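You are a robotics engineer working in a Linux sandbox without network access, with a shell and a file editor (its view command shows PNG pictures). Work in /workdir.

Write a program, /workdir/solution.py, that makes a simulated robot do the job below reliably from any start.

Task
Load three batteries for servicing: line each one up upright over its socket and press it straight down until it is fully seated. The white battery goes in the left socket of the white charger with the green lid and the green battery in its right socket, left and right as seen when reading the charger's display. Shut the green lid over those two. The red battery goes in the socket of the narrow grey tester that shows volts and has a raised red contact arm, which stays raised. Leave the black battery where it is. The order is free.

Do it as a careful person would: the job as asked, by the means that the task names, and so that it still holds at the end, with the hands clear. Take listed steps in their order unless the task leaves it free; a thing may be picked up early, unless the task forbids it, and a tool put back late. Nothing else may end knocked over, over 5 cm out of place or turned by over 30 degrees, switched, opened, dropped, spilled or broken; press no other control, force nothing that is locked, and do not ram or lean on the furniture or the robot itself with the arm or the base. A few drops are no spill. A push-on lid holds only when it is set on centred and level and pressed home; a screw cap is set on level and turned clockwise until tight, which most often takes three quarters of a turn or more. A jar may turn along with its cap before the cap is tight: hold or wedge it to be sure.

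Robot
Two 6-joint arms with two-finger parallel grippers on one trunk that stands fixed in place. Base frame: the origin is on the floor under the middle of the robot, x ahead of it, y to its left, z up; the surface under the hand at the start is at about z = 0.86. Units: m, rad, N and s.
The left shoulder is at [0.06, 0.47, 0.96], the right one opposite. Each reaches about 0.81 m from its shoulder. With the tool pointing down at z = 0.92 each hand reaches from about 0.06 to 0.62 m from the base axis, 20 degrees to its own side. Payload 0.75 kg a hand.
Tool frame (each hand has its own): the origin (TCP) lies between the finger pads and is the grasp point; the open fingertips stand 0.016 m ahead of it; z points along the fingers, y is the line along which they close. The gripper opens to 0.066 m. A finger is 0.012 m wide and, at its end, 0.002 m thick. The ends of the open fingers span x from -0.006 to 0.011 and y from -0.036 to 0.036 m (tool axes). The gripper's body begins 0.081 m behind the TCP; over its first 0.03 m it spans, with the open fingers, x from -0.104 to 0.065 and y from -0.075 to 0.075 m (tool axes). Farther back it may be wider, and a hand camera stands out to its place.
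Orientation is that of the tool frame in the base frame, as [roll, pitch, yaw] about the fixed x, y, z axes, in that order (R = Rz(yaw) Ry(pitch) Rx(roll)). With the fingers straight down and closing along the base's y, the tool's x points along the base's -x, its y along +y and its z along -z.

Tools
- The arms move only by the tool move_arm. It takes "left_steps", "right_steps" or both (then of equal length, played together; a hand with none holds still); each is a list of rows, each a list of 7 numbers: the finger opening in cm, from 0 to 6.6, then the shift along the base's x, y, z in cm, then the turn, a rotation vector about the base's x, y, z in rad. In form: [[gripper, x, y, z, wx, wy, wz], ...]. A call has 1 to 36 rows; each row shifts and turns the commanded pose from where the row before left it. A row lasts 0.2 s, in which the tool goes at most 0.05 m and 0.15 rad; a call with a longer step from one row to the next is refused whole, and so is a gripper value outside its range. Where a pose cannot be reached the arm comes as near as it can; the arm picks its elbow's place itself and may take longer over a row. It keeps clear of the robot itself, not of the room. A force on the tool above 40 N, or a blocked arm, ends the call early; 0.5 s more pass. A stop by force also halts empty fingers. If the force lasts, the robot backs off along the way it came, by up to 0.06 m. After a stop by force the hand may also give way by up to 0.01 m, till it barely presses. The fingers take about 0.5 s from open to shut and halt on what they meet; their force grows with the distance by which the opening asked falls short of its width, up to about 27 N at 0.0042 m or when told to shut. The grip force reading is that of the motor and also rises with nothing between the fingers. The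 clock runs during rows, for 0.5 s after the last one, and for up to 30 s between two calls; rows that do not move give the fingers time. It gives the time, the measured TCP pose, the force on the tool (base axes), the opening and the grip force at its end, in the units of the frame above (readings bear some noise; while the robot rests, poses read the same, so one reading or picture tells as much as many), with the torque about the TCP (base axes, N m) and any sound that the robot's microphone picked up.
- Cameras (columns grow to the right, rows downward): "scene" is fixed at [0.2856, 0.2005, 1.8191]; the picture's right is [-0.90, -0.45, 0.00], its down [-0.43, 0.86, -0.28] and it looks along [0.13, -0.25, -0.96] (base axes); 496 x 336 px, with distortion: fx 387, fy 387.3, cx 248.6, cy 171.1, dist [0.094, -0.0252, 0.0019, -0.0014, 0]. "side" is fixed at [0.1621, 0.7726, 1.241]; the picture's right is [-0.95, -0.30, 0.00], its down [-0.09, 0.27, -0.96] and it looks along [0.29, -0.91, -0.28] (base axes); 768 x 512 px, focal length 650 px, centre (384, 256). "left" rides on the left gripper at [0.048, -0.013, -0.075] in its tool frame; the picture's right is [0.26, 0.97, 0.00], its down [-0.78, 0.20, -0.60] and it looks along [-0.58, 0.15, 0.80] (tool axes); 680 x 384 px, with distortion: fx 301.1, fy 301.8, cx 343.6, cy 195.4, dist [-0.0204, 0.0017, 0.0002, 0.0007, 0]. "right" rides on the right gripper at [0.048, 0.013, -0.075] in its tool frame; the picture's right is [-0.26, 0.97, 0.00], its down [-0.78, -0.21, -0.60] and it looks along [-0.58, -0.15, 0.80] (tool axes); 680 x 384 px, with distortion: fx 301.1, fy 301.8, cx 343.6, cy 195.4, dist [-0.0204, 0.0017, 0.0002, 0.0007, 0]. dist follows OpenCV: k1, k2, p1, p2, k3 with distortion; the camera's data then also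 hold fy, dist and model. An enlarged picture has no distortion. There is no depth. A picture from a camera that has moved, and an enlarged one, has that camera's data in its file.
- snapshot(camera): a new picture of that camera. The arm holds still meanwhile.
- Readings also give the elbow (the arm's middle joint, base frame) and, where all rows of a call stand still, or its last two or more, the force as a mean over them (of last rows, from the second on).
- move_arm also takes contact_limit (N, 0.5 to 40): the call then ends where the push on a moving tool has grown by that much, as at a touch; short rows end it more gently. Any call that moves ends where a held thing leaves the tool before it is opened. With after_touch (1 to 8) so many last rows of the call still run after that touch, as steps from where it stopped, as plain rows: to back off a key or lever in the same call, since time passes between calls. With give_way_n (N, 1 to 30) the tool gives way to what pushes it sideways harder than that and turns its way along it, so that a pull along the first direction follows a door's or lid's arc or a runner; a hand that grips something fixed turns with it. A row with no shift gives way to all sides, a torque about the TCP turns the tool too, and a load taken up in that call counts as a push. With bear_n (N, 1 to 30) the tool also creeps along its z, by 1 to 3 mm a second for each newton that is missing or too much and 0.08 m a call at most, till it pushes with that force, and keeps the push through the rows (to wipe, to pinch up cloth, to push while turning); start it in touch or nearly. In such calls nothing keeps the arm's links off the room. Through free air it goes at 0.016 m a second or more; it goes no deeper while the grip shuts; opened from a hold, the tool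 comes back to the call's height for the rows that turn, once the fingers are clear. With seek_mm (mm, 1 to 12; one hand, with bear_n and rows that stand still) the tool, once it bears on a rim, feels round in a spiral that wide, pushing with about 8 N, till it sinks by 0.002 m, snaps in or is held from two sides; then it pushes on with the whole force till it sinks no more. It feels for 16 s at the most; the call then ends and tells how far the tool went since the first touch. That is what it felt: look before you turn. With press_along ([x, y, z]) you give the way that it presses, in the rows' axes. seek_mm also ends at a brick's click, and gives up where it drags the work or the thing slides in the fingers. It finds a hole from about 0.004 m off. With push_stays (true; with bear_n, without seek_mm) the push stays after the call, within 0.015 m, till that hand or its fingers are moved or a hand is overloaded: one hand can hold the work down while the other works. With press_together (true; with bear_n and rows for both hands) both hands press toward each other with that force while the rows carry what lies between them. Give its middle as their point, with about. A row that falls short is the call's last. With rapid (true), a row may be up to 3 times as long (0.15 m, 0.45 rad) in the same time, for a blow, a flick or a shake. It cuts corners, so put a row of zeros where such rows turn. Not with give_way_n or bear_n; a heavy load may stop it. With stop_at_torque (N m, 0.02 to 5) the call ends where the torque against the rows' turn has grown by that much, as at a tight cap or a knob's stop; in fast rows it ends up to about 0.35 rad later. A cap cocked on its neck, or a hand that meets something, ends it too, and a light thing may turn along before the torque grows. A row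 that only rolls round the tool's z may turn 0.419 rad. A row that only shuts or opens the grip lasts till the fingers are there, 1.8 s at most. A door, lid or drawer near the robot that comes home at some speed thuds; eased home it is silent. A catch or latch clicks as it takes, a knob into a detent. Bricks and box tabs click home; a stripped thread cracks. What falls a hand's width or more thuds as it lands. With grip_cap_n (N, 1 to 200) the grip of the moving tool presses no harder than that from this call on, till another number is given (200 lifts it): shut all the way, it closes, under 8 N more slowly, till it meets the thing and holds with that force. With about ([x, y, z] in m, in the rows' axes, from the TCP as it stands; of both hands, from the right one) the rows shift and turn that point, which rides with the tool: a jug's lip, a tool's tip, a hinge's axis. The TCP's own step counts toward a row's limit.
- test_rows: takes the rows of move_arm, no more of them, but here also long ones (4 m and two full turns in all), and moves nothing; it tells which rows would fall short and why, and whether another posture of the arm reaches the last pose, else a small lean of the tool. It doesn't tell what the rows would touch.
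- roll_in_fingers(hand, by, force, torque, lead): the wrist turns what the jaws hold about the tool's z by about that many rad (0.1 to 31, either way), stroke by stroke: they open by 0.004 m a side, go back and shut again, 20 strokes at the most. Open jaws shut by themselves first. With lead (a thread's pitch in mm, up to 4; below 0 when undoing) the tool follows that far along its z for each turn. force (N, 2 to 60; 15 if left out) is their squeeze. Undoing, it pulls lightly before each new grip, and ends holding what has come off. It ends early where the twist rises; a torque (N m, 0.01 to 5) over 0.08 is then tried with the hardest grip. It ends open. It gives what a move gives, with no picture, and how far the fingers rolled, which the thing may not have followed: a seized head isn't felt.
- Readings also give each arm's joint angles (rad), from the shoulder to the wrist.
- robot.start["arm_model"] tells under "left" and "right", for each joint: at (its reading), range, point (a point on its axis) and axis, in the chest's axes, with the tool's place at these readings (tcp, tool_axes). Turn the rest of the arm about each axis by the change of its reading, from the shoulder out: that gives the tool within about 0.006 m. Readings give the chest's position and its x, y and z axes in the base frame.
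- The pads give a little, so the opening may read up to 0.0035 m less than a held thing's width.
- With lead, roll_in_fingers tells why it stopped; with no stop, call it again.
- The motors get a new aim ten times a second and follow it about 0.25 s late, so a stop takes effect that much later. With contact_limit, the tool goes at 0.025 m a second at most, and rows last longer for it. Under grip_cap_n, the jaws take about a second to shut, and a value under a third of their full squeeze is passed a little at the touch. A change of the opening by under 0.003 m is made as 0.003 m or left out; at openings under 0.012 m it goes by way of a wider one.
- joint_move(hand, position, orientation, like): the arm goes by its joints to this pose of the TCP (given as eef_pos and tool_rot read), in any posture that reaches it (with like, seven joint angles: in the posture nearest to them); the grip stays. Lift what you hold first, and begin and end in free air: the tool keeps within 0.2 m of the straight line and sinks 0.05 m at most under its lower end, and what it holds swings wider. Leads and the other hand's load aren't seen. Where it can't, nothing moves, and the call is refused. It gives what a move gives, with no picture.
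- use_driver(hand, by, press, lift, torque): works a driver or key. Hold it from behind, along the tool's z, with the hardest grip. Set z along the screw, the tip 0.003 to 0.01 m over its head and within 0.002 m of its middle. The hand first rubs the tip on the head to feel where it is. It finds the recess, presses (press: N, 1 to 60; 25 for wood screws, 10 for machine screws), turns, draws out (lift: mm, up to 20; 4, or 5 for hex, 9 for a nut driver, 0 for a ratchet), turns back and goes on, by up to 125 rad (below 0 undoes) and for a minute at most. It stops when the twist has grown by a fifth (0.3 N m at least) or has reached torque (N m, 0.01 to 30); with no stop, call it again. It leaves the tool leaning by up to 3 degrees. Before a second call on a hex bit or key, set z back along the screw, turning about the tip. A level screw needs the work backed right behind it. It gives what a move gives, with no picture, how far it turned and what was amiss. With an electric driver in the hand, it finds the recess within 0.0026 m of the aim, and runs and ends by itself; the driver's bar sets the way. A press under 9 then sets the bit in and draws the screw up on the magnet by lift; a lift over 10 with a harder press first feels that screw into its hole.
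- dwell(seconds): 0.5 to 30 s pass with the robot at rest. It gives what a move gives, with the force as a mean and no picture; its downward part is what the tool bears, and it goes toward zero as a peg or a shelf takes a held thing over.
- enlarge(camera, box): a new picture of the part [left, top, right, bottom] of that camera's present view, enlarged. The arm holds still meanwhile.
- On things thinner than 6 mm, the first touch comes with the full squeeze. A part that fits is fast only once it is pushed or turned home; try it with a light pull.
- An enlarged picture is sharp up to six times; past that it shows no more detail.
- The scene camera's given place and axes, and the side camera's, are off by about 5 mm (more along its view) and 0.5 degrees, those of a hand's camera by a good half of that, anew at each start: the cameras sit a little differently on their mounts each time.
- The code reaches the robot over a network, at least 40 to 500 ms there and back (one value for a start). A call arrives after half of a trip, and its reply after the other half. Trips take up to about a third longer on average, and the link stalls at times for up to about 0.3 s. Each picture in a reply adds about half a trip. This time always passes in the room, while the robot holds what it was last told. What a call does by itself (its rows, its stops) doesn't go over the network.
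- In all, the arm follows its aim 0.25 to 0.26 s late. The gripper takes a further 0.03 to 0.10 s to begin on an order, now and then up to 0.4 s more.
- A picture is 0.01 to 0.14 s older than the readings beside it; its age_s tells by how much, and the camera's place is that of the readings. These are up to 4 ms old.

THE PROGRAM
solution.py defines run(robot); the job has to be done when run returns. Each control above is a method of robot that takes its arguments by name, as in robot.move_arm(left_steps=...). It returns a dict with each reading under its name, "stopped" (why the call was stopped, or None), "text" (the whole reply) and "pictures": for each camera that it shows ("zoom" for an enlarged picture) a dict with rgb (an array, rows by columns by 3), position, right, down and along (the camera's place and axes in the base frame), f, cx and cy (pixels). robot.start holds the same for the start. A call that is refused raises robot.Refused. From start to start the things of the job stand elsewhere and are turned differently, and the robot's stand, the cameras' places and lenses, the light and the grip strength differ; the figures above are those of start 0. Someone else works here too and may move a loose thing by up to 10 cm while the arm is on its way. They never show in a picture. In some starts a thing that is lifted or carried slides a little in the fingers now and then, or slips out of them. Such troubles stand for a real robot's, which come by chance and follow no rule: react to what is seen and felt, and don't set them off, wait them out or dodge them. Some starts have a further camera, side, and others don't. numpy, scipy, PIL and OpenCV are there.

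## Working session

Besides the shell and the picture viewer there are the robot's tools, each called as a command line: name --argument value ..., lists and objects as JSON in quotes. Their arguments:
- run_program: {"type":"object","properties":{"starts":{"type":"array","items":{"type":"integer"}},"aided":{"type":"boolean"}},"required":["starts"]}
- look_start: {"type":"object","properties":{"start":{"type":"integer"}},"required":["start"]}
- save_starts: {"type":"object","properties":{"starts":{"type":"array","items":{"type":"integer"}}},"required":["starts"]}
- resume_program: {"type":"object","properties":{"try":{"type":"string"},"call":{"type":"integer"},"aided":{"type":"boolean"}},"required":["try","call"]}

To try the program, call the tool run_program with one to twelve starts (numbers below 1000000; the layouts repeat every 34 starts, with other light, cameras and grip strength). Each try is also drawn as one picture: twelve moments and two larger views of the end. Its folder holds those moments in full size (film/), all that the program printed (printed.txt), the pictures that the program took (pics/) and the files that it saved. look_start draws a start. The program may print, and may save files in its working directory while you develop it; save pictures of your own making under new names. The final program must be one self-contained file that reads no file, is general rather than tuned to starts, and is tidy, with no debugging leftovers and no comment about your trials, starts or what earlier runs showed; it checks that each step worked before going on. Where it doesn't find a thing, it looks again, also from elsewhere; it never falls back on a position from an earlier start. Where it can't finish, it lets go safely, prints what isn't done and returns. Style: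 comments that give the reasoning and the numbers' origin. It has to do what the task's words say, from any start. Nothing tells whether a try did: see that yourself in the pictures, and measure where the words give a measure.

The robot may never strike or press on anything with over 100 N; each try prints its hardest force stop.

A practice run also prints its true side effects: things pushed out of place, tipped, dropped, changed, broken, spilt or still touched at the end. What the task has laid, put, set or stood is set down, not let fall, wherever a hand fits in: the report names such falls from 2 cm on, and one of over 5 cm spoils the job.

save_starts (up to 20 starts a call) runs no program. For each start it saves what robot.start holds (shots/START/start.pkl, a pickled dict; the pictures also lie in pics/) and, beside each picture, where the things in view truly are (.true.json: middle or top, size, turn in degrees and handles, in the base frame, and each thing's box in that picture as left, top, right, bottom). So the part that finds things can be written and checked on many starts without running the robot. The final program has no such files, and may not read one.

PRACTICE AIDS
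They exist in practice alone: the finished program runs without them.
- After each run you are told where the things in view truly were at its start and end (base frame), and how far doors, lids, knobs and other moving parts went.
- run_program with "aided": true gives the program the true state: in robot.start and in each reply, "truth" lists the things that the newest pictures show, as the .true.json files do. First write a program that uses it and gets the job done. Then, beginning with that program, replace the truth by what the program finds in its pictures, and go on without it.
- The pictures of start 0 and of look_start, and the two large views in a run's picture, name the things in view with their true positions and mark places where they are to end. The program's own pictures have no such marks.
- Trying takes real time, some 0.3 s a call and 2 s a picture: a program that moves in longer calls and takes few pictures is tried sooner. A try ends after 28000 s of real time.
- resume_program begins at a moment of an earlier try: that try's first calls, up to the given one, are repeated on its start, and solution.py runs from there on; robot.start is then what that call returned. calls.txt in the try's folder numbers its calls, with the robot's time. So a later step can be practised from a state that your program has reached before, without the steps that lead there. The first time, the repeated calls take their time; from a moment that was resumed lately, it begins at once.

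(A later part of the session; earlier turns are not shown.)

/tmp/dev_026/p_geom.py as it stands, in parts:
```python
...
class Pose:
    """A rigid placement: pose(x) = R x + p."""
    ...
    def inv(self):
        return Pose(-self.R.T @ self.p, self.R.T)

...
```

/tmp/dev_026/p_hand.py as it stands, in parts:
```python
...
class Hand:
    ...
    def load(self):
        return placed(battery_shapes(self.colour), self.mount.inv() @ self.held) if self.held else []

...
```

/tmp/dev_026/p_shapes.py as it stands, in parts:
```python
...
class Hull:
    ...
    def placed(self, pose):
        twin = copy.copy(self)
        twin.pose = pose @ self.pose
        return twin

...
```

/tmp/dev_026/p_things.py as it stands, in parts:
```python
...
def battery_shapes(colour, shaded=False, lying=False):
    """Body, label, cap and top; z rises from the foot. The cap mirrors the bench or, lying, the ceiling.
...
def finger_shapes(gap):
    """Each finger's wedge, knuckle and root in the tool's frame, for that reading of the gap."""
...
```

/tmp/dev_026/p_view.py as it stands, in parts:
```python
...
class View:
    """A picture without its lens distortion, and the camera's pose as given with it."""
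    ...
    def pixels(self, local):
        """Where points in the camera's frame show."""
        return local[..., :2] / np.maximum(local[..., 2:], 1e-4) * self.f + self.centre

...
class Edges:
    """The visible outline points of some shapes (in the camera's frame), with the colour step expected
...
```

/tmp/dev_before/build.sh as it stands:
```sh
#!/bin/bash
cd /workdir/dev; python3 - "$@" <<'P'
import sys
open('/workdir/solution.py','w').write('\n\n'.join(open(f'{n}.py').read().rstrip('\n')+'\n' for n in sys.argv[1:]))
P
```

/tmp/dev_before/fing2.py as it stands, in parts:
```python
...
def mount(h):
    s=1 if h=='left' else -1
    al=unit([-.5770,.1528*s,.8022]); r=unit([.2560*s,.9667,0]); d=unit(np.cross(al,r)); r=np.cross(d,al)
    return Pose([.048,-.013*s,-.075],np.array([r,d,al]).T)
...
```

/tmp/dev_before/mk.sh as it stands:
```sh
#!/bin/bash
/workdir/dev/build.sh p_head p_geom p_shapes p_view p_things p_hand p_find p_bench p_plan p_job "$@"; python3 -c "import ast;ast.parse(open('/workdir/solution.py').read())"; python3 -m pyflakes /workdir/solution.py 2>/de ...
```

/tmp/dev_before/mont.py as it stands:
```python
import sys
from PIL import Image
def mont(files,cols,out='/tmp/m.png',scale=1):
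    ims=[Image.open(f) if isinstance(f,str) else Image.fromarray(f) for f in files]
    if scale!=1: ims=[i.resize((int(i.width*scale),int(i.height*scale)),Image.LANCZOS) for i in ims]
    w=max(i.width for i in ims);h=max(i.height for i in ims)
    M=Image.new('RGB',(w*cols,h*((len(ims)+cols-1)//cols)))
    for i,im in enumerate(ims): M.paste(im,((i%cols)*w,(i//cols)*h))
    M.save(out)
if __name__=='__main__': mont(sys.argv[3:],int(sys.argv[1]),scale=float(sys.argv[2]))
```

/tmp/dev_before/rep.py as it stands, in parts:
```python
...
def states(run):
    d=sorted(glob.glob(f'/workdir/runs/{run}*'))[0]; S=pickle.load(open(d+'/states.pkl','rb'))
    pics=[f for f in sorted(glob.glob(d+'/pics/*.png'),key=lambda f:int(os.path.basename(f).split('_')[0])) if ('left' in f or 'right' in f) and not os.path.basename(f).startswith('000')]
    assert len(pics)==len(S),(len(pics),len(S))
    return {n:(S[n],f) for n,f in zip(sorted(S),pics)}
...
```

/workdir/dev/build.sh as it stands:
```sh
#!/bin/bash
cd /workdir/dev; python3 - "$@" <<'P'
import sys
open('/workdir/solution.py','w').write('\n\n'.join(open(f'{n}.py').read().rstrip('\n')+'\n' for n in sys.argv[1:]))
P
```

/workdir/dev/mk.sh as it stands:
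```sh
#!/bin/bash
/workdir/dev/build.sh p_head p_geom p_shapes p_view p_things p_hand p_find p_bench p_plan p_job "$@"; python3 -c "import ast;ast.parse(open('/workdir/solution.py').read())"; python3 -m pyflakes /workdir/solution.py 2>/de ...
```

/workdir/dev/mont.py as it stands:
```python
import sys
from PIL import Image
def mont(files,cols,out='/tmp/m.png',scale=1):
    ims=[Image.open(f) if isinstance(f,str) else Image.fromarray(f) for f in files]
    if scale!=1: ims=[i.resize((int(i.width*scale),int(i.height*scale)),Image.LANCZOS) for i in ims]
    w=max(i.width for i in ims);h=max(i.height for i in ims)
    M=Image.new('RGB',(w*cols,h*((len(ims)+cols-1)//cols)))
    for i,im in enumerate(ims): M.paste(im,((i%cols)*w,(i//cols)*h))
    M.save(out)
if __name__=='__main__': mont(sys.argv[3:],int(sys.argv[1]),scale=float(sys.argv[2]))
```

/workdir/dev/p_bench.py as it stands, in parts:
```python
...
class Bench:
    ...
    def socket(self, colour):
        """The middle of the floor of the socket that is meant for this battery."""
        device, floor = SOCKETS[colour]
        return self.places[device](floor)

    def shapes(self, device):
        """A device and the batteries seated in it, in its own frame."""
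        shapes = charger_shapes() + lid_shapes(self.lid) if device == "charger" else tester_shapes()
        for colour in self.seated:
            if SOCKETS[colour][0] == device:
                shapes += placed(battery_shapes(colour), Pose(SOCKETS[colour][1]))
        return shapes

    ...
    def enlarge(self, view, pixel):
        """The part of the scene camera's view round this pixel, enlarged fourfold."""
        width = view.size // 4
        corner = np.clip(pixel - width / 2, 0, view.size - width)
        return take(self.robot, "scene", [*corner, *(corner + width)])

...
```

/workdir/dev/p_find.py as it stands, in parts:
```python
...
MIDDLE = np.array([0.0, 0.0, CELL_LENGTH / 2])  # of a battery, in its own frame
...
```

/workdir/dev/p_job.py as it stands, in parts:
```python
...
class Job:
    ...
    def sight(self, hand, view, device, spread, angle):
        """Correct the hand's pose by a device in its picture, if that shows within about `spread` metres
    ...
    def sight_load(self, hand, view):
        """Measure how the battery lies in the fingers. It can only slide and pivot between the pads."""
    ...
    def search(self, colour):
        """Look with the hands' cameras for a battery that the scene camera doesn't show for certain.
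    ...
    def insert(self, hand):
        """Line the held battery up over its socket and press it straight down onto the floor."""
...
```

```bash
cd /workdir; grep -n "plan\|load\|sight\|lowered\|mount\|settle\|rest" runs/030_start255584/log.txt | cut -c1-420 | sed -n '1,200p' | grep -v "^.*battery " | awk -F: '{ $1=""; print }' | cut -c1-520 | head -90
```

```text
 [16] plan white right lean 30 heading 48 open 0.036 at 37 
 [18] mount right 0.77/148 d=[-1.2 -0.1  6.2] r=[ 0.1 -0.  -1.1]
 [18] sight right charger 0.94/280 d=[-3.4  1.1  6.4] r=[ 1.6  0.3 -2.4]
 [35] plan green right lean 20 heading 48 open 0.036 at 36 
 [37] sight right charger  0.94/290 d=[ 0.3  0.5 -0.2] r=[-0.  -0.2 -0. ]
 [49] load green 0.91/100 d=[ 0.6 -1.6 -1.7] r=[-1.4 -1.4  0.5] est mid-sock [-196.8  -41.5   55.7] lean [ 0.  -1.7] err [-0.8  0.5  0.7] tilt 2
 [52] sight right charger 0.86/209 d=[-0.5  3.2 -1.2] r=[ 0.2  0.5 -0.1]
 [52] load green 0.87/95 d=[-0.1 -0.1  0.2] r=[-0.2 -0.   0.1] est mid-sock [-59.6   6.5  68.9] lean [-0.4 -0.6] err [-0.6  0.5  0.9] tilt 1
 [55] sight right charger 0.85/211 d=[-0.2 -0.1  0.1] r=[-0.1  0.2 -0.3]
 [55] load green 0.85/97 d=[ 0.5  0.  -0.1] r=[ 0.   0.9 -0. ] est mid-sock [-24.8   1.   59. ] lean [1.2 0.1] err [-0.8  1.   1. ] tilt 1
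 [57] sight right charger 0.85/179 d=[ 0.1 -0.2 -0.2] r=[ 0.   0.1 -0.1]
 [57] load green 0.86/97 d=[-0.3 -0.1  0.2] r=[ 0.1 -0.4 -0. ] est mid-sock [ 0.9 -0.8 53.5] lean [-0.4 -0.1] err [-0.1  0.2  0.5] tilt 0
 [71] lowered to 0.6 (1.2,-0.1,27.9|-2) (0.5,-1.1,24.9|-3) (1.4,0.4,24.4|6) (-0.6,-0.0,16.0|6) (-0.3,0.4,14.5|5) (-0.0,0.5,13.1|6) (-1.1,0.1,6.6|4) (1.1,-0.0,7.1|6) (0.0,0.1,3.6|3) (-0.7,-0.3,0.9|4) (-0.6,-0.4,0.8|-0) (0.2,-0.1,0.8|2) (0.7,0.1,0.6|9) (-0.8,-0.2,0.6|-2)
 [72] load green 0.80/62 d=[ 0.9 -0.4  0.1] r=[ 0.4  0.5 -0.2] est mid-sock [-1.5 -0.4 25.2] lean [1.  0.5] err [0.5 0.6 0.2] tilt 1
 [90] plan red left lean 25 heading 50 open 0.036 at 37 
 [92] mount left 0.51/47 0.54/46 0.25/54 0.51/47 0.36/54 0.22/52 0.19/52 0.41/52 0.23/51 0.24/53 0.28/58 0.23/58 0.39/50 0.24/51 0.39/55 0.17/54 0.22/52 0.21/54 0.29/47 0.41/52 0.40/52 0.40/56 0.24/50 0.44/46 0.36/34 0.15/34 0.40/48 0.27/38 0.21/66 0.19/66 0.54/46 0.39/55 0.34/50 0.28/38 0.44/54 0.23/61 0.20/60 0.17/72 0.18/61 0.20/55 0.20/59 0.21/69 0.21/68 0.20/64 0.28/35 0.06/38 0.09/35 0.07/44 0.41/52 0.40/50 0
 [92] sight left tester 0.81/247 d=[ 6.2  0.3 -1. ] r=[0.7 0.9 1. ]
 [106] load red 0.71/95 d=[ 0.  -0.2 -0.7] r=[-0.  -0.4  0. ] est mid-sock [ 17.2 205.1  53.8] lean [ 0.1 -0.4] err [ 0.2  1.1 -0.2] tilt 0
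 [110] sight left tester 0.84/156 d=[ 1.6  0.3 -1.6] r=[-0.1 -0.3  0.2]
 [110] load red 0.87/95 d=[-0.  -0.2 -0.4] r=[ 0.  -0.3 -0. ] est mid-sock [-55.5  15.5  69.5] lean [-0.4  0.9] err [ 0.5 -0.5 -1.5] tilt 1
 [112] sight left tester 0.90/157 d=[ 0.3 -0.3  1. ] r=[0.  0.1 0.1]
 [112] load red 0.87/96 d=[ 0.4 -0.2 -0.6] r=[ 0.2  0.  -0.1] est mid-sock [-25.2   7.   58.2] lean [-0.3  0.2] err [-0.2 -0.  -0.8] tilt 0
 [114] sight left tester 0.89/154 d=[ 0.6 -0.3  0.4] r=[-0.1 -0.  -0.2]
 [114] load red 0.81/96 d=[ 0.3  0.1 -0.3] r=[-0.2  0.   0.1] est mid-sock [-0.2  0.2 54.4] lean [-0.1 -0.3] err [-0.2  0.2 -0.6] tilt 0
 [127] lowered to -0.4 (0.5,-0.6,29.2|4) (-0.0,-0.5,25.6|5) (1.2,0.3,24.7|6) (1.2,0.1,21.7|5) (0.4,0.7,17.1|5) (0.4,-0.1,12.8|6) (-0.2,-0.5,9.4|4) (-0.3,-0.6,8.2|5) (-1.1,-0.4,2.9|5) (-0.1,0.1,1.6|5) (-0.1,0.3,-0.4|8) (0.4,-0.2,-0.4|10) (0.4,-0.1,-0.4|1)
 [137] plan white right lean 25 heading 40 open 0.036 at 37 
 [148] load white 0.73/115 d=[-0.4 -1.1 -1.6] r=[-1.6 -1.1  0.8] est mid-sock [-197.1   25.2   55.9] lean [ 0.2 -2.1] err [-1.1  0.2  0.9] tilt 3
 [151] sight right charger 0.82/232 d=[ 0.8  3.5 -0.2] r=[ 0.2 -0.3  0.3]
 [151] load white 0.71/116 d=[ 0.   0.  -0.6] r=[-0.1  0.   0. ] est mid-sock [-58.8  -1.   67.4] lean [-0.4 -0.5] err [-1.8  1.   2.4] tilt 1
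 [153] sight right charger 0.76/215 d=[-0.1 -0.2 -0. ] r=[ 0.   0.2 -0. ]
 [153] load white 0.73/114 d=[0.1 0.1 0.7] r=[-0.1 -0.2  0. ] est mid-sock [-25.7  -1.6  57.3] lean [0.3 0.1] err [-1.7  0.4  1.3] tilt 1
 [155] sight right charger 0.74/225 d=[-0.3 -0.3 -0.1] r=[-0.   0.1  0. ]
 [155] load white 0.76/116 d=[ 0.2  0.  -0.6] r=[ 0.   0.6 -0. ] est mid-sock [-0.4 -0.2 54. ] lean [ 0.8 -0.1] err [-1.4  0.8  2. ] tilt 1
 [165] lowered to 22.5 (2.9,-0.4,24.4|6) (2.3,-0.4,23.9|12) (1.2,-0.2,23.6|13) (-0.2,-0.3,22.9|10) (-1.3,-0.1,22.7|8) (-1.1,0.2,22.6|15) (-1.0,0.3,22.8|2) (-0.3,1.2,22.5|12) (0.6,1.5,22.5|16) (-1.4,-0.4,22.6|-4)
 [169] sight right charger 0.75/225 d=[ 0.1  0.3 -0. ] r=[-0.  0.  0.]
 [169] load white 0.72/107 d=[-3.2 -1.  -0.2] r=[ 0.9 -1.6 -0.3] est mid-sock [ 1.1 -0.3 52.5] lean [-0.5  1.4] err [0.1 0.7 2.5] tilt 6
 [182] lowered to 22.3 (1.9,0.2,24.0|9) (1.2,-0.2,24.0|10) (-2.5,-0.7,23.7|-7) (0.2,-1.0,26.0|-2) (0.6,-0.4,24.5|-0) (0.8,0.2,24.0|-4) (1.0,0.6,23.6|16) (1.1,0.7,23.5|16) (0.8,0.6,23.4|12) (-2.0,0.5,22.4|7) (-2.0,0.6,22.3|6) (0.9,1.4,22.3|20) (-1.3,-0.8,22.1|-4)
 [190] sight right charger 0.76/215 d=[ 0.2 -0.4  0.2] r=[ 0.   0.  -0.1]
 [190] load white 0.72/96 d=[-2.9 -1.   5.6] r=[ 0.8 -4.4 -0.3] est mid-sock [ 1.7 -0.5 52.4] lean [-4.7  0.4] err [ 2.7 -0.5 -2.6] tilt 9
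 [204] lowered to 16.5 (-0.3,0.3,29.4|2) (-0.2,0.1,25.0|8) (0.1,-0.4,19.1|10) (2.3,-0.3,18.5|13) (2.1,-0.6,18.5|8) (1.3,-1.2,18.2|8) (0.7,-1.4,18.2|5) (-0.6,-1.5,18.5|0) (-0.2,-1.0,18.1|2) (2.7,-0.6,16.7|3) (2.1,-0.4,16.5|20) (-3.9,1.8,17.7|-4)
 [208] sight right charger 0.73/229 d=[ 0.1 -0.4 -1. ] r=[ 0.   0.1 -0.1]
 [208] load white 0.75/126 d=[  6.7   1.  -10.3] r=[ 0.3  6.5 -0.1] est mid-sock [-4.8 -0.2 62. ] lean [6.7 0.7] err [-3.8 -0.2  2. ] tilt 8
 [229] lowered to 22.8 (-0.2,0.5,35.3|-7) (-0.6,1.0,41.6|-7) (0.0,-0.0,39.0|-7) (0.4,0.2,39.0|6) (0.9,0.5,37.6|7) (-0.2,-0.8,33.3|6) (0.1,-0.6,31.9|3) (0.5,0.3,24.7|6) (1.4,0.6,23.8|14) (1.3,0.5,23.9|11) (1.2,0.4,23.8|11) (-1.0,0.5,23.1|7) (-1.2,0.5,23.1|9) (-0.7,0.8,22.8|19) (-4.1,-1.2,22.5|-5)
 [231] sight right charger 0.73/209 d=[-1.2 -0.5  0.7] r=[-0.1  0.3  0.6]
 [231] load white 0.74/120 d=[-2.7 -0.3  1.6] r=[ 0. -3. -0.] est mid-sock [-0.8 -2.7 55.1] lean [-1.3  0.4] err [-0.8  0.3  1.1] tilt 3
 [253] lowered to -0.8 (1.0,0.2,26.8|-6) (1.0,0.3,23.5|12) (1.1,0.3,23.5|14) (1.0,0.2,23.4|15) (-1.2,-0.2,22.7|4) (-1.2,-0.2,22.7|6) (-0.8,0.2,22.6|3) (-0.6,0.2,22.4|6) (2.3,1.4,22.7|18) (2.4,1.1,22.6|18) (-2.1,1.0,20.1|7) (-1.3,1.3,18.9|20) (-0.9,1.4,12.0|17) (-1.1,1.6,10.2|20) (-2.2,1.8,1.7|15) (-1.1,1.4,-0.6|19) (-0.9,1.3,-0.7|22) (-0.8,1.3,-0.7|18) (-0.7,1.3,-0.7|23) (-0.5,1.3,-0.8|26) (-0.8,1.2,-0.6|7)
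 [254] load white 0.32/59 d=[0. 0. 0.] r=[-0. -0.  0.] est mid-sock [-0.7 -1.  24.4] lean [0.1 0.4] err [13.3  1.  -9.6] tilt 53
 [266] plan white right lean 55 heading 184 open 0.036 at 43 LYING
 [278] load white 0.50/123 d=[-9.8 -0.5 -8.6] r=[-0.4  0.1  0.6] est mid-sock [-47.   -0.3  58.3] lean [-57.2  -2.8] err [-13.   -0.3 -10.7] tilt 117
 [278] rest white [420. 150. 860.] axis [  0.   0. 100.] hd 40
 [284] load white 0.36/117 d=[0. 0. 0.] r=[ 0. -0.  0.] est mid-sock [-162.7  280.9   31.7] lean [-0.1 -0.3] err [3.3 1.9 1.7] tilt 23
 [298] lowered to 1.9 (0.2,0.5,15.4|6) (-1.1,1.0,11.4|3) (0.0,0.2,9.8|5) (1.2,-0.7,6.5|3) (2.2,-0.9,4.9|6) (1.3,0.0,2.3|5) (1.1,0.1,2.1|5) (1.0,-0.1,2.1|8) (0.4,0.4,2.1|8) (-0.0,0.5,2.2|8) (-0.4,0.6,2.0|11) (-0.5,0.9,1.9|11) (-2.2,-0.4,1.7|5)
 [310] plan white left lean -55 heading -143 open 0.036 at 25 LYING
 [329] plan white left lean -55 heading -148 open 0.036 at 25 LYING
 [332] sight left charger  0.90/274 d=[-0.9  0.1 -3.1] r=[ 0.8 -0.2 -0.8]
 [346] load white 0.75/80 d=[-1.9 -0.6  1.4] r=[0.  0.3 0. ] est mid-sock [-146.5  291.9   30.6] lean [48.5 30.5] err [-0.5 -0.1 -0.4] tilt 89
 [346] rest white [491.7 162.5 867. ] axis [-86.6 -50.    0. ] hd 30
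 [351] load white 0.62/82 d=[ 0.7 -0.5 -0.8] r=[0.3 0.  0.4] est mid-sock [-114.9  282.9   18.8] lean [-49.9 -28.1] err [ 2.1 -7.1  4.8] tilt 89
 [366] lowered to 2.7 (-0.1,-1.5,19.1|4) (0.7,-0.9,16.9|6) (-0.1,0.2,13.3|4) (0.4,0.6,11.0|5) (0.4,0.5,7.8|5) (0.9,-0.1,5.1|5) (0.8,0.1,3.2|6) (0.9,0.0,3.1|9) (0.9,0.0,2.9|11) (1.0,-0.1,2.8|13) (0.9,-0.1,2.8|13) (1.0,-0.3,2.7|19) (-1.3,1.5,3.0|5)
 [377] plan white left lean 55 heading -149 open 0.036 at 43 LYING
 [388] load white 0.73/105 d=[ 1.2 -0.7  0.2] r=[ 0.1  0.2 -0.1] est mid-sock [-114.4  292.    36.8] lean [-48.9 -29.9] err [-0.4  1.   1.8] tilt 90
 [388] rest white [ 390. -110.  860.] axis [  0.   0. 100.] hd -30
 [393] load white 0.67/104 d=[-0.2  0.2  0.4] r=[-0.1 -0.4  0.2] est mid-sock [-191.    21.3   32.3] lean [-0.5  0.5] err [-1.  -0.7  2.3] tilt 2
 [407] lowered to 1.6 (0.2,-0.4,16.1|5) (0.4,-0.3,14.1|6) (-0.1,-0.0,10.8|3) (0.7,0.3,8.7|4) (0.6,0.4,5.7|5) (-0.3,0.1,2.6|5) (-0.2,-0.4,2.1|8) (-0.3,-0.6,1.8|6) (-0.2,-0.7,1.8|8) (-0.2,-1.0,1.7|9) (-0.0,-1.4,1.8|10) (0.6,-1.2,1.6|13) (-0.3,-0.5,1.4|4)
 [418] plan white right lean 30 heading 38 open 0.036 at 37 
 [421] sight right charger  0.92/295 d=[-1.6  0.5  7.9] r=[-0.3 -1.6 -0.8]
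 [434] load white 0.63/115 d=[ 0.1 -0.3 -2.9] r=[-2.7 -1.8  1.6] est mid-sock [-191.    18.8   54.2] lean [ 0.6 -3.4] err [-3.  -1.2  1.2] tilt 5
 [437] sight right charger 0.85/225 d=[ 0.3  4.  -1.1] r=[ 0.1  0.9 -0.2]
 [437] load white 0.64/109 d=[-0.2  0.4  0.3] r=[-0.8 -0.5  0.4] est mid-sock [-57.3   0.2  64.9] lean [ 0. -1.] err [-2.3  1.2  0.9] tilt 3
 [439] sight right charger 0.72/218 d=[ 0.2  0.2 -0.2] r=[-0.1 -0.  -0. ]
 [439] load white 0.71/109 d=[ 0.1  0.1 -0.1] r=[-0.1  0.2  0. ] est mid-sock [-24.6  -0.8  57.4] lean [ 0.3 -0.3] err [-2.6  1.2  1.4] tilt 3
 [441] sight right charger 0.66/216 d=[0.3 0.1 0.5] r=[ 0.1 -0.1 -0. ]
 [441] load white 0.74/107 d=[-0.  -0.1  0.2] r=[ 0.   0.3 -0. ] est mid-sock [-0.1 -0.2 56.2] lean [0.3 0.4] err [-2.1  0.8  1.2] tilt 2
 [455] lowered to 1.4 (1.3,1.3,29.0|6) (-1.0,-0.7,11.6|4) (0.8,-1.1,5.0|2) (0.6,-0.7,1.6|3) (1.0,-0.6,1.7|3) (0.9,-0.4,1.8|-1) (-1.0,0.1,1.2|-3) (-1.3,0.2,1.3|3) (-0.3,0.5,1.8|2) (-0.3,0.4,1.9|1) (-0.2,0.5,1.8|-1) (0.5,0.9,1.6|6) (1.1,1.3,1.4|11) (-2.4,0.1,5.0|-4)
 [458] sight right charger 0.66/215 d=[-0.1 -0.1  0. ] r=[0.  0.  0.1]
 [458] load white 0.77/105 d=[-0.5 -1.1  0.9] r=[ 1.   0.6 -0.6] est mid-sock [ 0.5 -1.  56.6] lean [0.9 1.7] err [-1.5 -0.   0.6] tilt 2
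 [483] lowered to 0.9 (-0.2,-0.4,31.3|2) (0.0,-0.3,31.6|3) (0.1,0.5,31.8|0) (0.6,0.3,31.9|4) (-1.3,-0.7,31.1|-2) (-1.3,-0.6,31.2|-0) (-0.6,-0.1,31.6|-3) (-0.3,1.4,31.3|-1) (0.5,0.2,29.8|-0) (1.2,-0.5,29.2|1) (-0.2,0.1,25.3|-2) (0.9,-0.7,24.7|7) (0.2,-0.3,15.7|6) (0.3,0.4,13.3|5) (-0.3,-1.3,9.1|4) (-0.1,0.6,8.4|4) (-0.2,0.8,4.8|5) (-0.5,-0.1,2.4|5) (0.0,0.2,2.4|6) (0.7,0.4,1.1|8) (2.0,0.9,0.9|14) (0.6,0.1,0.8|1)
 [496] sight right charger  0.69/203 d=[-5.5 -5.1 -2.7] r=[-1.2 -0.2 -1.6]
 [498] sight right charger 0.65/221 d=[ 1.5 -1.9 -0.1] r=[0.2 0.  0.1]
```

```bash
cd /workdir; cat > dev/aim.py <<'E'
import re,glob,sys,numpy as np
np.set_printoptions(precision=1,suppress=True,linewidth=200)
lo=int(sys.argv[1]); hi=int(sys.argv[2]) if len(sys.argv)>2 else 999
rows=[]
for f in sorted(glob.glob('/workdir/runs/0*/log.txt')):
    run=f.split('/')[3]
    if not lo<=int(run[:3])<=hi: continue
    last=None; first=True
    for l in open(f):
        if ' plan ' in l: first=True; lean=re.search(r'lean (-?\d+)',l).group(1)
        m=re.search(r'load (\w+) .*est mid-sock \[(.*?)\] lean \[(.*?)\] err \[(.*?)\] tilt (\w+)',l)
        if m: last=(m.group(1),np.array(m.group(2).split(),float),np.array(m.group(4).split(),float),m.group(5))
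        m=re.search(r'lowered to (\S+) (.*)',l)
        if m and last and np.abs(last[1][:2]).max()<8:
            st=np.array([[float(x) for x in re.split('[,|]',s)] for s in re.findall(r'\((.*?)\)',m.group(2))])
            k=np.argmax(st[:,2]<25.5)
            if first: rows.append((run,last[0],last[2],float(m.group(1)),st[k,:2],last[3],lean))
            first=False
for c in('white','green','red'):
    E=np.array([r[2] for r in rows if r[1]==c]); D=np.array([r[4] for r in rows if r[1]==c]); H=np.array([r[3] for r in rows if r[1]==c])
    if len(E): print(c,len(E),'err mean',E.mean(0),'sd',E.std(0),'min',E.min(0),'max',E.max(0),'| motion at rim mean',D.mean(0),'sd',D.std(0),'| stopped >3mm',(H>3).sum(),'rim',(H>15).sum())
for r in rows:
    if r[3]>3 or np.abs(r[2]).max()>1.9: print(r)
E
python3 dev/aim.py 12
```

```text
white 54 err mean [-0.3  0.   0.3] sd [0.8 0.4 0.5] min [-4.1 -1.4 -0.8] max [1.2 0.8 2. ] | motion at rim mean [ 0.4 -0.2] sd [0.9 0.8] | stopped >3mm 2 rim 2
green 50 err mean [-0.3  0.   0.5] sd [0.7 0.3 0.5] min [-2.8 -0.6 -0.6] max [2.  0.8 1.6] | motion at rim mean [ 0.2 -0.1] sd [0.7 0.8] | stopped >3mm 2 rim 2
red 53 err mean [-0.3 -0.1  0.2] sd [0.5 0.3 0.6] min [-1.5 -0.7 -1.1] max [0.8 0.5 1.9] | motion at rim mean [0.3 0.2] sd [0.8 0.7] | stopped >3mm 1 rim 1
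('013_start11', 'green', array([-0.2,  0.3,  1.2]), 16.1, array([ 0.1, -0.5]), '0', '30')
('014_start5', 'green', array([-2.8, -0.1,  0.5]), 1.0, array([-1.6, -0.5]), '5', '45')
('020_start8', 'green', array([ 2. , -0.5, -0.2]), 20.4, array([0.7, 0.2]), '1', '55')
('020_start8', 'red', array([-0.9, -0.6,  0.4]), 21.8, array([ 2.2, -1.5]), '1', '20')
('023_start13', 'white', array([-4.1,  0.8,  0.2]), 21.8, array([ 0.1, -0.4]), '0', '55')
('030_start255584', 'white', array([-1.4,  0.8,  2. ]), 22.5, array([ 2.9, -0.4]), '1', '25')
('030_start255584', 'white', array([-2.1,  0.8,  1.2]), 1.4, array([-1. , -0.7]), '2', '30')
```

```bash
cd /workdir; cat > solution.py <<'E'
import numpy as np, pickle
def show(r,tag):
    T=r['truth']; T=T['things'] if isinstance(T,dict) else T
    out=[(t['centre'],t.get('tilt')) for t in T if 'rechargeable' in t['name'] and t['centre'][1]>-0.15]
    print(tag,out)
def run(robot):
    m=robot.move_arm(right_steps=[[0,0,0,-.3,0,0,0],[0,0,0,-.3,0,0,0],[0,0,0,0,0,0,0]])
    show(robot.snapshot(camera='right'),(m['right_eef_pos'],m['right_contact_force']))
    m=robot.move_arm(right_steps=[[0,0,0,0,0,0,0]]*10,bear_n=8,seek_mm=5,press_along=[0,0,-1])
    print({k:v for k,v in m.items() if k not in robot.start and k not in('text','pictures','truth')},m['time_s'],m['stopped'])
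    show(robot.snapshot(camera='right'),(m['right_eef_pos'],m['right_contact_force']))
E
python3 - <<'E'
import re,glob,numpy as np
P=[];Q=[]
for f in sorted(glob.glob('/workdir/runs/0*/log.txt')):
    run=f.split('/')[3]
    if int(run[:3])<12: continue
    last=None
    for l in open(f):
        m=re.search(r'load (\w+) .*est mid-sock \[(.*?)\]',l)
        if m: last=np.array(m.group(2).split(),float)
        m=re.search(r'lowered to (\S+) (.*)',l)
        if m and last is not None and np.abs(last[:2]).max()<8:
            st=np.array([[float(x) for x in re.split('[,|]',s)] for s in re.findall(r'\((.*?)\)',m.group(2))])[:-1]
            if float(m.group(1))<3:
                a=st[st[:,2]>4]; k=a[:,3].argmax(); P.append(a[k,3])
                if a[k,3]>9: print('ok  ',run,' '.join(f'{z:.0f}|{f:.0f}' for _,_,z,f in st))
            elif int(run[:3])<30: print('STOP',run,m.group(2))
print(len(P),np.percentile(P,[10,50,75,90,95,99]))
E
```

```text
STOP 013_start11 (1.4,-0.9,27.9|2) (0.1,-0.5,24.6|2) (0.0,-0.4,24.8|-0) (0.3,-0.2,23.9|3) (-0.2,0.7,22.4|3) (0.2,-0.8,23.7|-5) (-0.7,-0.2,21.1|2) (-0.6,-0.1,21.4|-4) (-0.3,0.3,21.0|4) (-1.3,0.2,18.9|-4) (-1.0,0.3,18.9|4) (-0.7,0.9,17.0|4) (-0.4,1.1,16.1|5) (-1.5,0.1,15.5|-4)
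STOP 020_start3 (1.3,-0.4,28.1|1) (0.7,-0.3,26.1|3) (0.8,0.1,25.4|6) (0.2,0.0,22.4|5) (0.7,0.7,22.3|8) (0.6,1.1,22.2|6) (0.5,0.8,22.2|7) (0.5,0.7,22.1|12) (-0.1,0.0,21.9|9) (-0.8,0.0,21.9|8) (-1.0,0.0,21.9|10) (-0.5,0.4,21.7|14) (-0.1,0.8,21.8|17) (-0.8,0.1,21.9|4)
STOP 020_start3 (0.1,-2.1,27.5|-0) (-1.0,-1.6,26.8|-5) (-0.9,-0.7,27.5|-3) (-0.6,0.4,29.6|-6) (0.5,-0.0,34.1|-4) (0.4,0.1,36.1|-3) (0.2,0.5,35.7|4) (-0.5,0.6,33.4|-0) (-0.1,0.3,33.1|5) (1.0,-0.7,30.9|7) (0.2,-0.4,26.5|5) (-0.1,-0.0,24.9|6) (-0.1,0.5,22.2|5) (0.7,1.9,21.9|9) (0.7,1.9,21.8|9) (0.7,1.6,21.7|9) (-0.2,-0.0,21.9|8) (-0.3,-0.2,21.8|10) (-0.5,-0.1,21.8|8) (-0.5,-0.5,21.8|11) (-0.3,-0.3,21.7|12) (-0.2,-0.2,21.7|15) (-1.5,-1.8,22.0|5)
ok   020_start3 25|-1 25|6 22|10 18|2 16|2 12|4 9|5 4|5 3|4 4|6 0|-2 0|5 0|11
STOP 020_start8 (1.3,-0.6,28.2|1) (1.6,-0.4,28.0|5) (0.7,0.2,24.9|3) (0.1,2.0,21.8|5) (0.4,1.4,20.9|6) (0.3,1.2,20.9|4) (0.6,0.9,20.8|10) (0.7,0.7,20.6|9) (0.6,0.3,20.6|9) (0.3,-0.1,20.5|11) (0.3,-0.2,20.5|12) (-0.3,-0.5,20.4|12) (-0.2,-0.7,20.4|14) (-1.5,-0.9,20.9|8)
STOP 020_start8 (0.4,-0.7,28.9|4) (0.4,-0.6,26.3|5) (-0.2,0.3,23.6|6) (-0.1,1.2,20.8|7) (0.0,1.2,20.7|5) (0.2,1.0,20.6|4) (0.4,0.9,20.5|9) (0.6,0.8,20.3|10) (0.9,0.9,20.3|11) (1.0,0.8,20.1|14) (0.8,0.1,20.1|13) (0.8,-0.0,20.0|16) (0.0,-0.5,19.8|16) (-0.1,-0.5,19.7|17) (-2.6,-0.2,19.9|10)
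STOP 020_start8 (-0.8,-0.3,28.9|5) (-2.2,0.7,23.9|4) (0.3,1.4,21.1|4) (0.5,1.1,21.1|5) (0.6,0.8,20.8|5) (0.6,0.9,20.7|9) (0.8,0.8,20.6|8) (1.1,0.7,20.5|13) (1.4,0.5,20.5|15) (-1.4,-1.1,21.0|3)
STOP 020_start8 (1.8,-0.0,27.7|-5) (2.2,-1.5,23.0|10) (2.0,-1.5,22.9|9) (0.4,-0.9,22.4|12) (-0.9,-0.6,22.1|14) (-1.1,-0.6,22.0|14) (-1.2,-0.5,22.0|14) (-1.3,-0.4,21.9|12) (-0.9,-0.5,22.0|6) (-0.7,-0.5,22.0|16) (1.9,-0.9,21.8|21) (0.6,1.9,21.6|-0)
STOP 023_start13 (1.0,1.0,28.4|3) (1.3,1.1,27.6|6) (0.1,-0.4,22.9|5) (0.0,0.6,22.5|6) (0.2,0.4,22.1|4) (0.3,0.3,21.9|8) (0.3,0.3,21.9|8) (0.4,0.2,21.9|9) (0.5,0.1,21.8|10) (0.5,0.1,21.8|11) (0.6,0.1,21.8|15) (-0.6,-0.0,21.7|5)
STOP 023_start13 (0.3,1.7,29.0|-4) (0.3,1.4,27.9|-0) (0.9,-0.6,26.6|-2) (0.7,-1.1,26.3|-3) (0.9,-1.6,26.4|2) (-1.4,0.0,24.3|-3) (-0.4,-0.5,26.0|1) (-0.5,0.4,26.0|0) (-0.3,0.5,26.1|1) (-0.1,0.8,26.3|4) (-0.4,1.0,22.2|2) (-0.4,1.0,22.1|4) (1.1,-0.5,22.2|7) (1.3,-0.8,22.0|8) (1.4,-0.7,22.1|5) (1.2,-0.7,21.9|11) (0.8,-0.9,22.0|7) (0.6,-0.8,21.9|12) (0.6,-0.3,21.7|15) (-1.2,0.4,21.6|5)
ok   030_start255584 27|-6 24|12 24|14 23|15 23|4 23|6 23|3 22|6 23|18 23|18 20|7 19|20 12|17 10|20 2|15 -1|19 -1|22 -1|18 -1|23 -1|26
200 [5.   6.   6.   7.   7.   7.03]
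```

resume_program --try "028_start255584" --call 173 --aided true

```text
start 255584: the program ran to its end; ended at 296 s after 4 calls; force stops 0; side effects: nimh is still touched; picture: runs/031_start255584/film.png
truly, at the start (base frame, m): rechargeable battery middle [0.372, -0.094, 0.885], turned 34.0 degrees; battery charger first well top [0.57, -0.12, 0.882], turned -90.0 degrees; rechargeable battery middle [0.371, -0.219, 0.885], turned -73.0 degrees; battery charger second well top [0.57, -0.18, 0.882], turned -90.0 degrees; battery charger lid middle [0.619, -0.15, 0.97], turned to 100.2 degrees (shut 0.0, open 105.0); alkaline battery middle [0.486, 0.226, 0.885], turned -114.0 degrees; battery tester well top [0.47, 0.02, 0.882], turned -90.0 degrees; alkaline battery middle [0.34, -0.17, 0.885], turned 90.0 degrees; battery tester contact lid middle [0.518, 0.02, 0.97], turned to 100.1 degrees (shut 0.0, open 105.0); battery tester test button middle [0.432, -0.008, 0.885], slid to -0.0 (shut 0.0, open 0.003); battery tester middle [0.45, 0.02, 0.898], turned -90.0 degrees; light bulb middle [0.408, -0.39, 0.917], turned 90.0 degrees; battery charger middle [0.55, -0.15, 0.896], turned -90.0 degrees; light bulb middle [0.408, -0.485, 0.917], turned 90.0 degrees; drive eraser start button middle [0.653, 0.08, 1.003], slid to -0.0 (shut 0.0, open 0.003); hard drive middle [0.378, 0.335, 0.873], turned -90.0 degrees
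truly, at the end (base frame, m): rechargeable battery middle [0.58, -0.119, 0.929], turned 7.0 degrees; battery charger first well top [0.57, -0.12, 0.882], turned -90.0 degrees; rechargeable battery middle [0.569, -0.18, 0.907], turned -108.0 degrees; battery charger second well top [0.57, -0.18, 0.882], turned -90.0 degrees; battery charger lid middle [0.619, -0.15, 0.97], turned to 101.3 degrees (shut 0.0, open 105.0); alkaline battery middle [0.468, 0.022, 0.907], turned 177.0 degrees; battery tester well top [0.47, 0.02, 0.882], turned -90.0 degrees; battery charger middle [0.55, -0.15, 0.896], turned -90.0 degrees; battery tester contact lid middle [0.518, 0.02, 0.97], turned to 100.5 degrees (shut 0.0, open 105.0); battery tester test button middle [0.432, -0.008, 0.885], slid to -0.0 (shut 0.0, open 0.003); battery tester middle [0.45, 0.02, 0.898], turned -90.0 degrees; drive eraser start button middle [0.653, 0.08, 1.003], slid to -0.0 (shut 0.0, open 0.003); battery charger cord middle [0.756, -0.245, 0.889]; alkaline battery middle [0.34, -0.17, 0.885], turned 90.0 degrees; drive eraser drawer middle [0.65, 0.13, 0.888], slid to 0.0 (shut 0.0, open 0.17); drive eraser middle [0.693, 0.13, 0.93], turned -90.0 degrees
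truly, parts that move: battery charger lid turns from 0 (shut) to 105 (open) degrees: 100.2 at the start, 100.2 to 101.3 on the way, 101.3 at the end; battery tester contact lid turns from 0 (shut) to 105 (open) degrees: 100.1 at the start, 100.1 to 100.5 on the way, 100.5 at the end; battery tester test button slides from 0 (shut) to 3 (open) mm: -0 at the start, -0 to -0 on the way, -0 at the end; drive eraser start button slides from 0 (shut) to 3 (open) mm: -0 at the start, -0 to -0 on the way, -0 at the end; drive eraser drawer slides from 0 (shut) to 170 (open) mm: 0 at the start, 0 to 0 on the way, 0 at the end
([0.5736, -0.1194, 0.9717], [6.0, 4.6, 7.2]) [([0.575, -0.119, 0.933], 0)]
{'left_mean force': [0.29, -1.67, 0.39], 'right_mean force': [2.06, 1.64, 14.52], 'the right tool went since the first touch': [0.0036, -0.0001, -0.0104]} 295.6 None
([0.579, -0.1196, 0.9569], [21.4, 17.4, 22.0]) [([0.58, -0.119, 0.929], 1)]
```

```bash
cd /workdir
P=runs/028_start255584/pics; python3 - <<'E'
import json
P='/workdir/runs/028_start255584/pics/'
for n in('246_scene','247_zoom','202_right'): print({k:v for k,v in json.load(open(P+n+'.json')).items() if k not in('model',)})
E
cat > solution.py <<'E'
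import numpy as np, pickle
def run(robot):
    a=robot.snapshot(camera='right'); b=robot.enlarge(camera='right',box=[170,0,490,181]); c=robot.enlarge(camera='right',box=[240,0,420,180])
    pickle.dump((a,b,c),open('z.pkl','wb'))
    for r,k in((b,'zoom'),(c,'zoom')): p=r['pictures'][k]; print(p['rgb'].shape,{k:v for k,v in p.items() if k!='rgb'})
E
```

```text
{'position': [0.3932, -0.2843, 1.8122], 'right': [1.0, 0.0004, 0.0], 'down': [0.0003, -0.9545, -0.2981], 'along': [-0.0001, 0.2981, -0.9545], 'f': 446.2, 'cx': 248.6, 'cy': 171.1, 'fy': 446.6, 'dist': [0.094, -0.0252, 0.0019, -0.0014, 0], 'age_s': 0.113}
{'position': [0.3932, -0.2843, 1.8122], 'right': [1.0, 0.0004, 0.0], 'down': [0.0003, -0.9545, -0.2981], 'along': [-0.0001, 0.2981, -0.9545], 'f': 1767.5, 'cx': -60.3, 'cy': -109.2, 'age_s': 0.133}
{'position': [0.4945, -0.1135, 1.0188], 'right': [0.1353, 0.9884, 0.0684], 'down': [0.4673, -0.1245, 0.8753], 'along': [0.8737, -0.0865, -0.4787], 'f': 301.1, 'cx': 343.6, 'cy': 195.4, 'fy': 301.8, 'dist': [-0.0204, 0.0017, 0.0002, 0.0007, 0], 'age_s': 0.11}
```

resume_program --try "030_start255584" --call 155 --aided true

```text
start 255584: the program ran to its end; ended at 245 s after 3 calls; force stops 0; side effects: nimh is still touched; picture: runs/032_start255584/film.png
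truly, at the start (base frame, m): rechargeable battery middle [0.372, -0.094, 0.885], turned 34.0 degrees; battery charger first well top [0.57, -0.12, 0.882], turned -90.0 degrees; rechargeable battery middle [0.371, -0.219, 0.885], turned -73.0 degrees; battery charger second well top [0.57, -0.18, 0.882], turned -90.0 degrees; battery charger lid middle [0.619, -0.15, 0.97], turned to 100.2 degrees (shut 0.0, open 105.0); alkaline battery middle [0.486, 0.226, 0.885], turned -114.0 degrees; battery tester well top [0.47, 0.02, 0.882], turned -90.0 degrees; alkaline battery middle [0.34, -0.17, 0.885], turned 90.0 degrees; battery tester contact lid middle [0.518, 0.02, 0.97], turned to 100.1 degrees (shut 0.0, open 105.0); battery tester test button middle [0.432, -0.008, 0.885], slid to -0.0 (shut 0.0, open 0.003); battery tester middle [0.45, 0.02, 0.898], turned -90.0 degrees; light bulb middle [0.408, -0.39, 0.917], turned 90.0 degrees; battery charger middle [0.55, -0.15, 0.896], turned -90.0 degrees; light bulb middle [0.408, -0.485, 0.917], turned 90.0 degrees; drive eraser start button middle [0.653, 0.08, 1.003], slid to -0.0 (shut 0.0, open 0.003); hard drive middle [0.378, 0.335, 0.873], turned -90.0 degrees
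truly, at the end (base frame, m): rechargeable battery middle [0.571, -0.121, 0.934], turned -2.0 degrees; battery charger first well top [0.57, -0.12, 0.882], turned -90.0 degrees; rechargeable battery middle [0.569, -0.181, 0.907], turned -126.0 degrees; battery charger second well top [0.57, -0.18, 0.882], turned -90.0 degrees; battery charger lid middle [0.619, -0.15, 0.97], turned to 100.5 degrees (shut 0.0, open 105.0); alkaline battery middle [0.471, 0.02, 0.907], turned 178.0 degrees; battery tester well top [0.47, 0.02, 0.882], turned -90.0 degrees; battery charger middle [0.55, -0.15, 0.896], turned -90.0 degrees; battery tester contact lid middle [0.518, 0.02, 0.97], turned to 100.2 degrees (shut 0.0, open 105.0); battery tester test button middle [0.432, -0.008, 0.885], slid to -0.0 (shut 0.0, open 0.003); battery tester middle [0.45, 0.02, 0.898], turned -90.0 degrees; drive eraser start button middle [0.653, 0.08, 1.003], slid to -0.0 (shut 0.0, open 0.003); battery charger cord middle [0.756, -0.245, 0.889]; alkaline battery middle [0.34, -0.17, 0.885], turned 90.0 degrees; drive eraser drawer middle [0.65, 0.13, 0.888], slid to 0.0 (shut 0.0, open 0.17); drive eraser middle [0.693, 0.13, 0.93], turned -90.0 degrees
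truly, parts that move: battery charger lid turns from 0 (shut) to 105 (open) degrees: 100.2 at the start, 100.2 to 100.5 on the way, 100.5 at the end; battery tester contact lid turns from 0 (shut) to 105 (open) degrees: 100.1 at the start, 100.1 to 100.2 on the way, 100.2 at the end; battery tester test button slides from 0 (shut) to 3 (open) mm: -0 at the start, -0 to -0 on the way, -0 at the end; drive eraser start button slides from 0 (shut) to 3 (open) mm: -0 at the start, -0 to -0 on the way, -0 at the end; drive eraser drawer slides from 0 (shut) to 170 (open) mm: 0 at the start, 0 to 0 on the way, 0 at the end
(385, 680, 3) {'position': array([ 0.503 , -0.1115,  1.0006]), 'right': array([0.1302, 0.9908, 0.0369]), 'down': array([ 0.4753, -0.0951,  0.8747]), 'along': array([ 0.8701, -0.0964, -0.4833]), 'f': 630.6, 'cx': 369.7, 'cy': 414.8, 'age_s': 0.131}
(385, 680, 3) {'position': array([ 0.503 , -0.1115,  1.0006]), 'right': array([0.1302, 0.9908, 0.037 ]), 'down': array([ 0.4753, -0.0951,  0.8747]), 'along': array([ 0.8701, -0.0964, -0.4833]), 'f': 637.2, 'cx': 369.4, 'cy': 417.3, 'age_s': 0.131}
```

```bash
cd /workdir; dev/mk.sh; cat > dev/t_zoom.py <<'E'
import sys,pickle,numpy as np,cv2
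sys.path.insert(0,'/workdir'); sys.path.insert(0,'/workdir/dev')
from solution import *
import solution as S
from mont import mont
np.set_printoptions(precision=1,suppress=True,linewidth=200)
a,b,c=pickle.load(open('/workdir/runs/032_start255584/z.pkl','rb'))
st=pickle.load(open('/workdir/runs/030_start255584/states.pkl','rb'))[155]
class H:
    def __init__(s): s.P=Pose(*st['pose']); s.mount=Pose(*st['mount']); s.held=Pose(*st['held']); s.colour=st['colour']
    def pose(s): return s.P
    def camera(s): return s.P@s.mount
    def fingers(s): return placed(finger_shapes(st['gap']),s.mount.inv())
    def load(s): return placed(battery_shapes(s.colour),s.mount.inv()@s.held)
    def correct(s,cam): s.P=cam@s.mount.inv()
j=Job.__new__(Job); j.bench=Bench(None); j.bench.places={d:Pose(*p) for d,p in st['places'].items()}; j.bench.seated=st['seated']; j.bench.carried={'white'}
j.bench.named=lambda:{}
_t=S.track
def tr(*a,**k):
    f=_t(*a,**k); print(f'   {f.share:.2f}/{f.count}',end=''); return f
S.track=tr
ims=[]
for v in (View(a['pictures']['right']),View(b['pictures']['zoom'])):
    h=H()
    for _ in range(2):
        j.sight(h,v,'charger',.001,.005); j.sight_load(h,v)
        B=h.pose()@h.held; print(' mid',(B(MIDDLE)-j.bench.socket('white'))*1000,'foot',(B.p-j.bench.socket('white'))*1000,'lean',np.degrees(B.R[:2,2]),'held',h.held.p*1000)
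    k=6 if v.f[0]<400 else 3
    im=cv2.resize(v.rgb.astype(np.uint8),None,fx=k,fy=k,interpolation=cv2.INTER_CUBIC)
    dev=placed(j.bench.shapes('charger'),h.camera().inv()@j.bench.places['charger']); bat=placed(battery_shapes('white',shaded=True),h.mount.inv()@h.held)
    for sh,ot,col in((dev,bat+h.fingers(),(255,0,0)),(bat,dev+h.fingers(),(0,0,255))):
        for p in Edges(v,sh,ot,spacing=3).pixels: cv2.circle(im,tuple(int(x) for x in np.rint((p+.5)*k-.5)),1,col,-1)
    m=((v.pixels((h.mount.inv()@h.held)(MIDDLE*.6))+.5)*k).astype(int)
    ims.append(im[max(0,m[1]-450):max(0,m[1]-450)+950,m[0]-330:m[0]+330])
mont(ims,2,'/tmp/a1.png')
E
python3 dev/t_zoom.py
```

```text
   0.74/225   0.78/116 mid [-0.4 -0.2 54.1] foot [-0.7 -0.1 29.1] lean [ 0.8 -0.1] held [22.2 -1.  44.4]
   0.73/224   0.77/116 mid [-0.3 -0.2 54.1] foot [-0.7 -0.1 29.1] lean [ 0.9 -0.1] held [22.1 -1.  44.5]
   0.71/229   0.62/230 mid [-0.6 -0.2 53.6] foot [-0.1 -0.3 28.6] lean [-1.3  0.1] held [21.8 -1.2 45.1]
   0.71/230   0.59/239 mid [-1.4 -0.1 52.7] foot [-0.6 -0.2 27.7] lean [-1.8  0.2] held [22.7 -1.  45.8]
```

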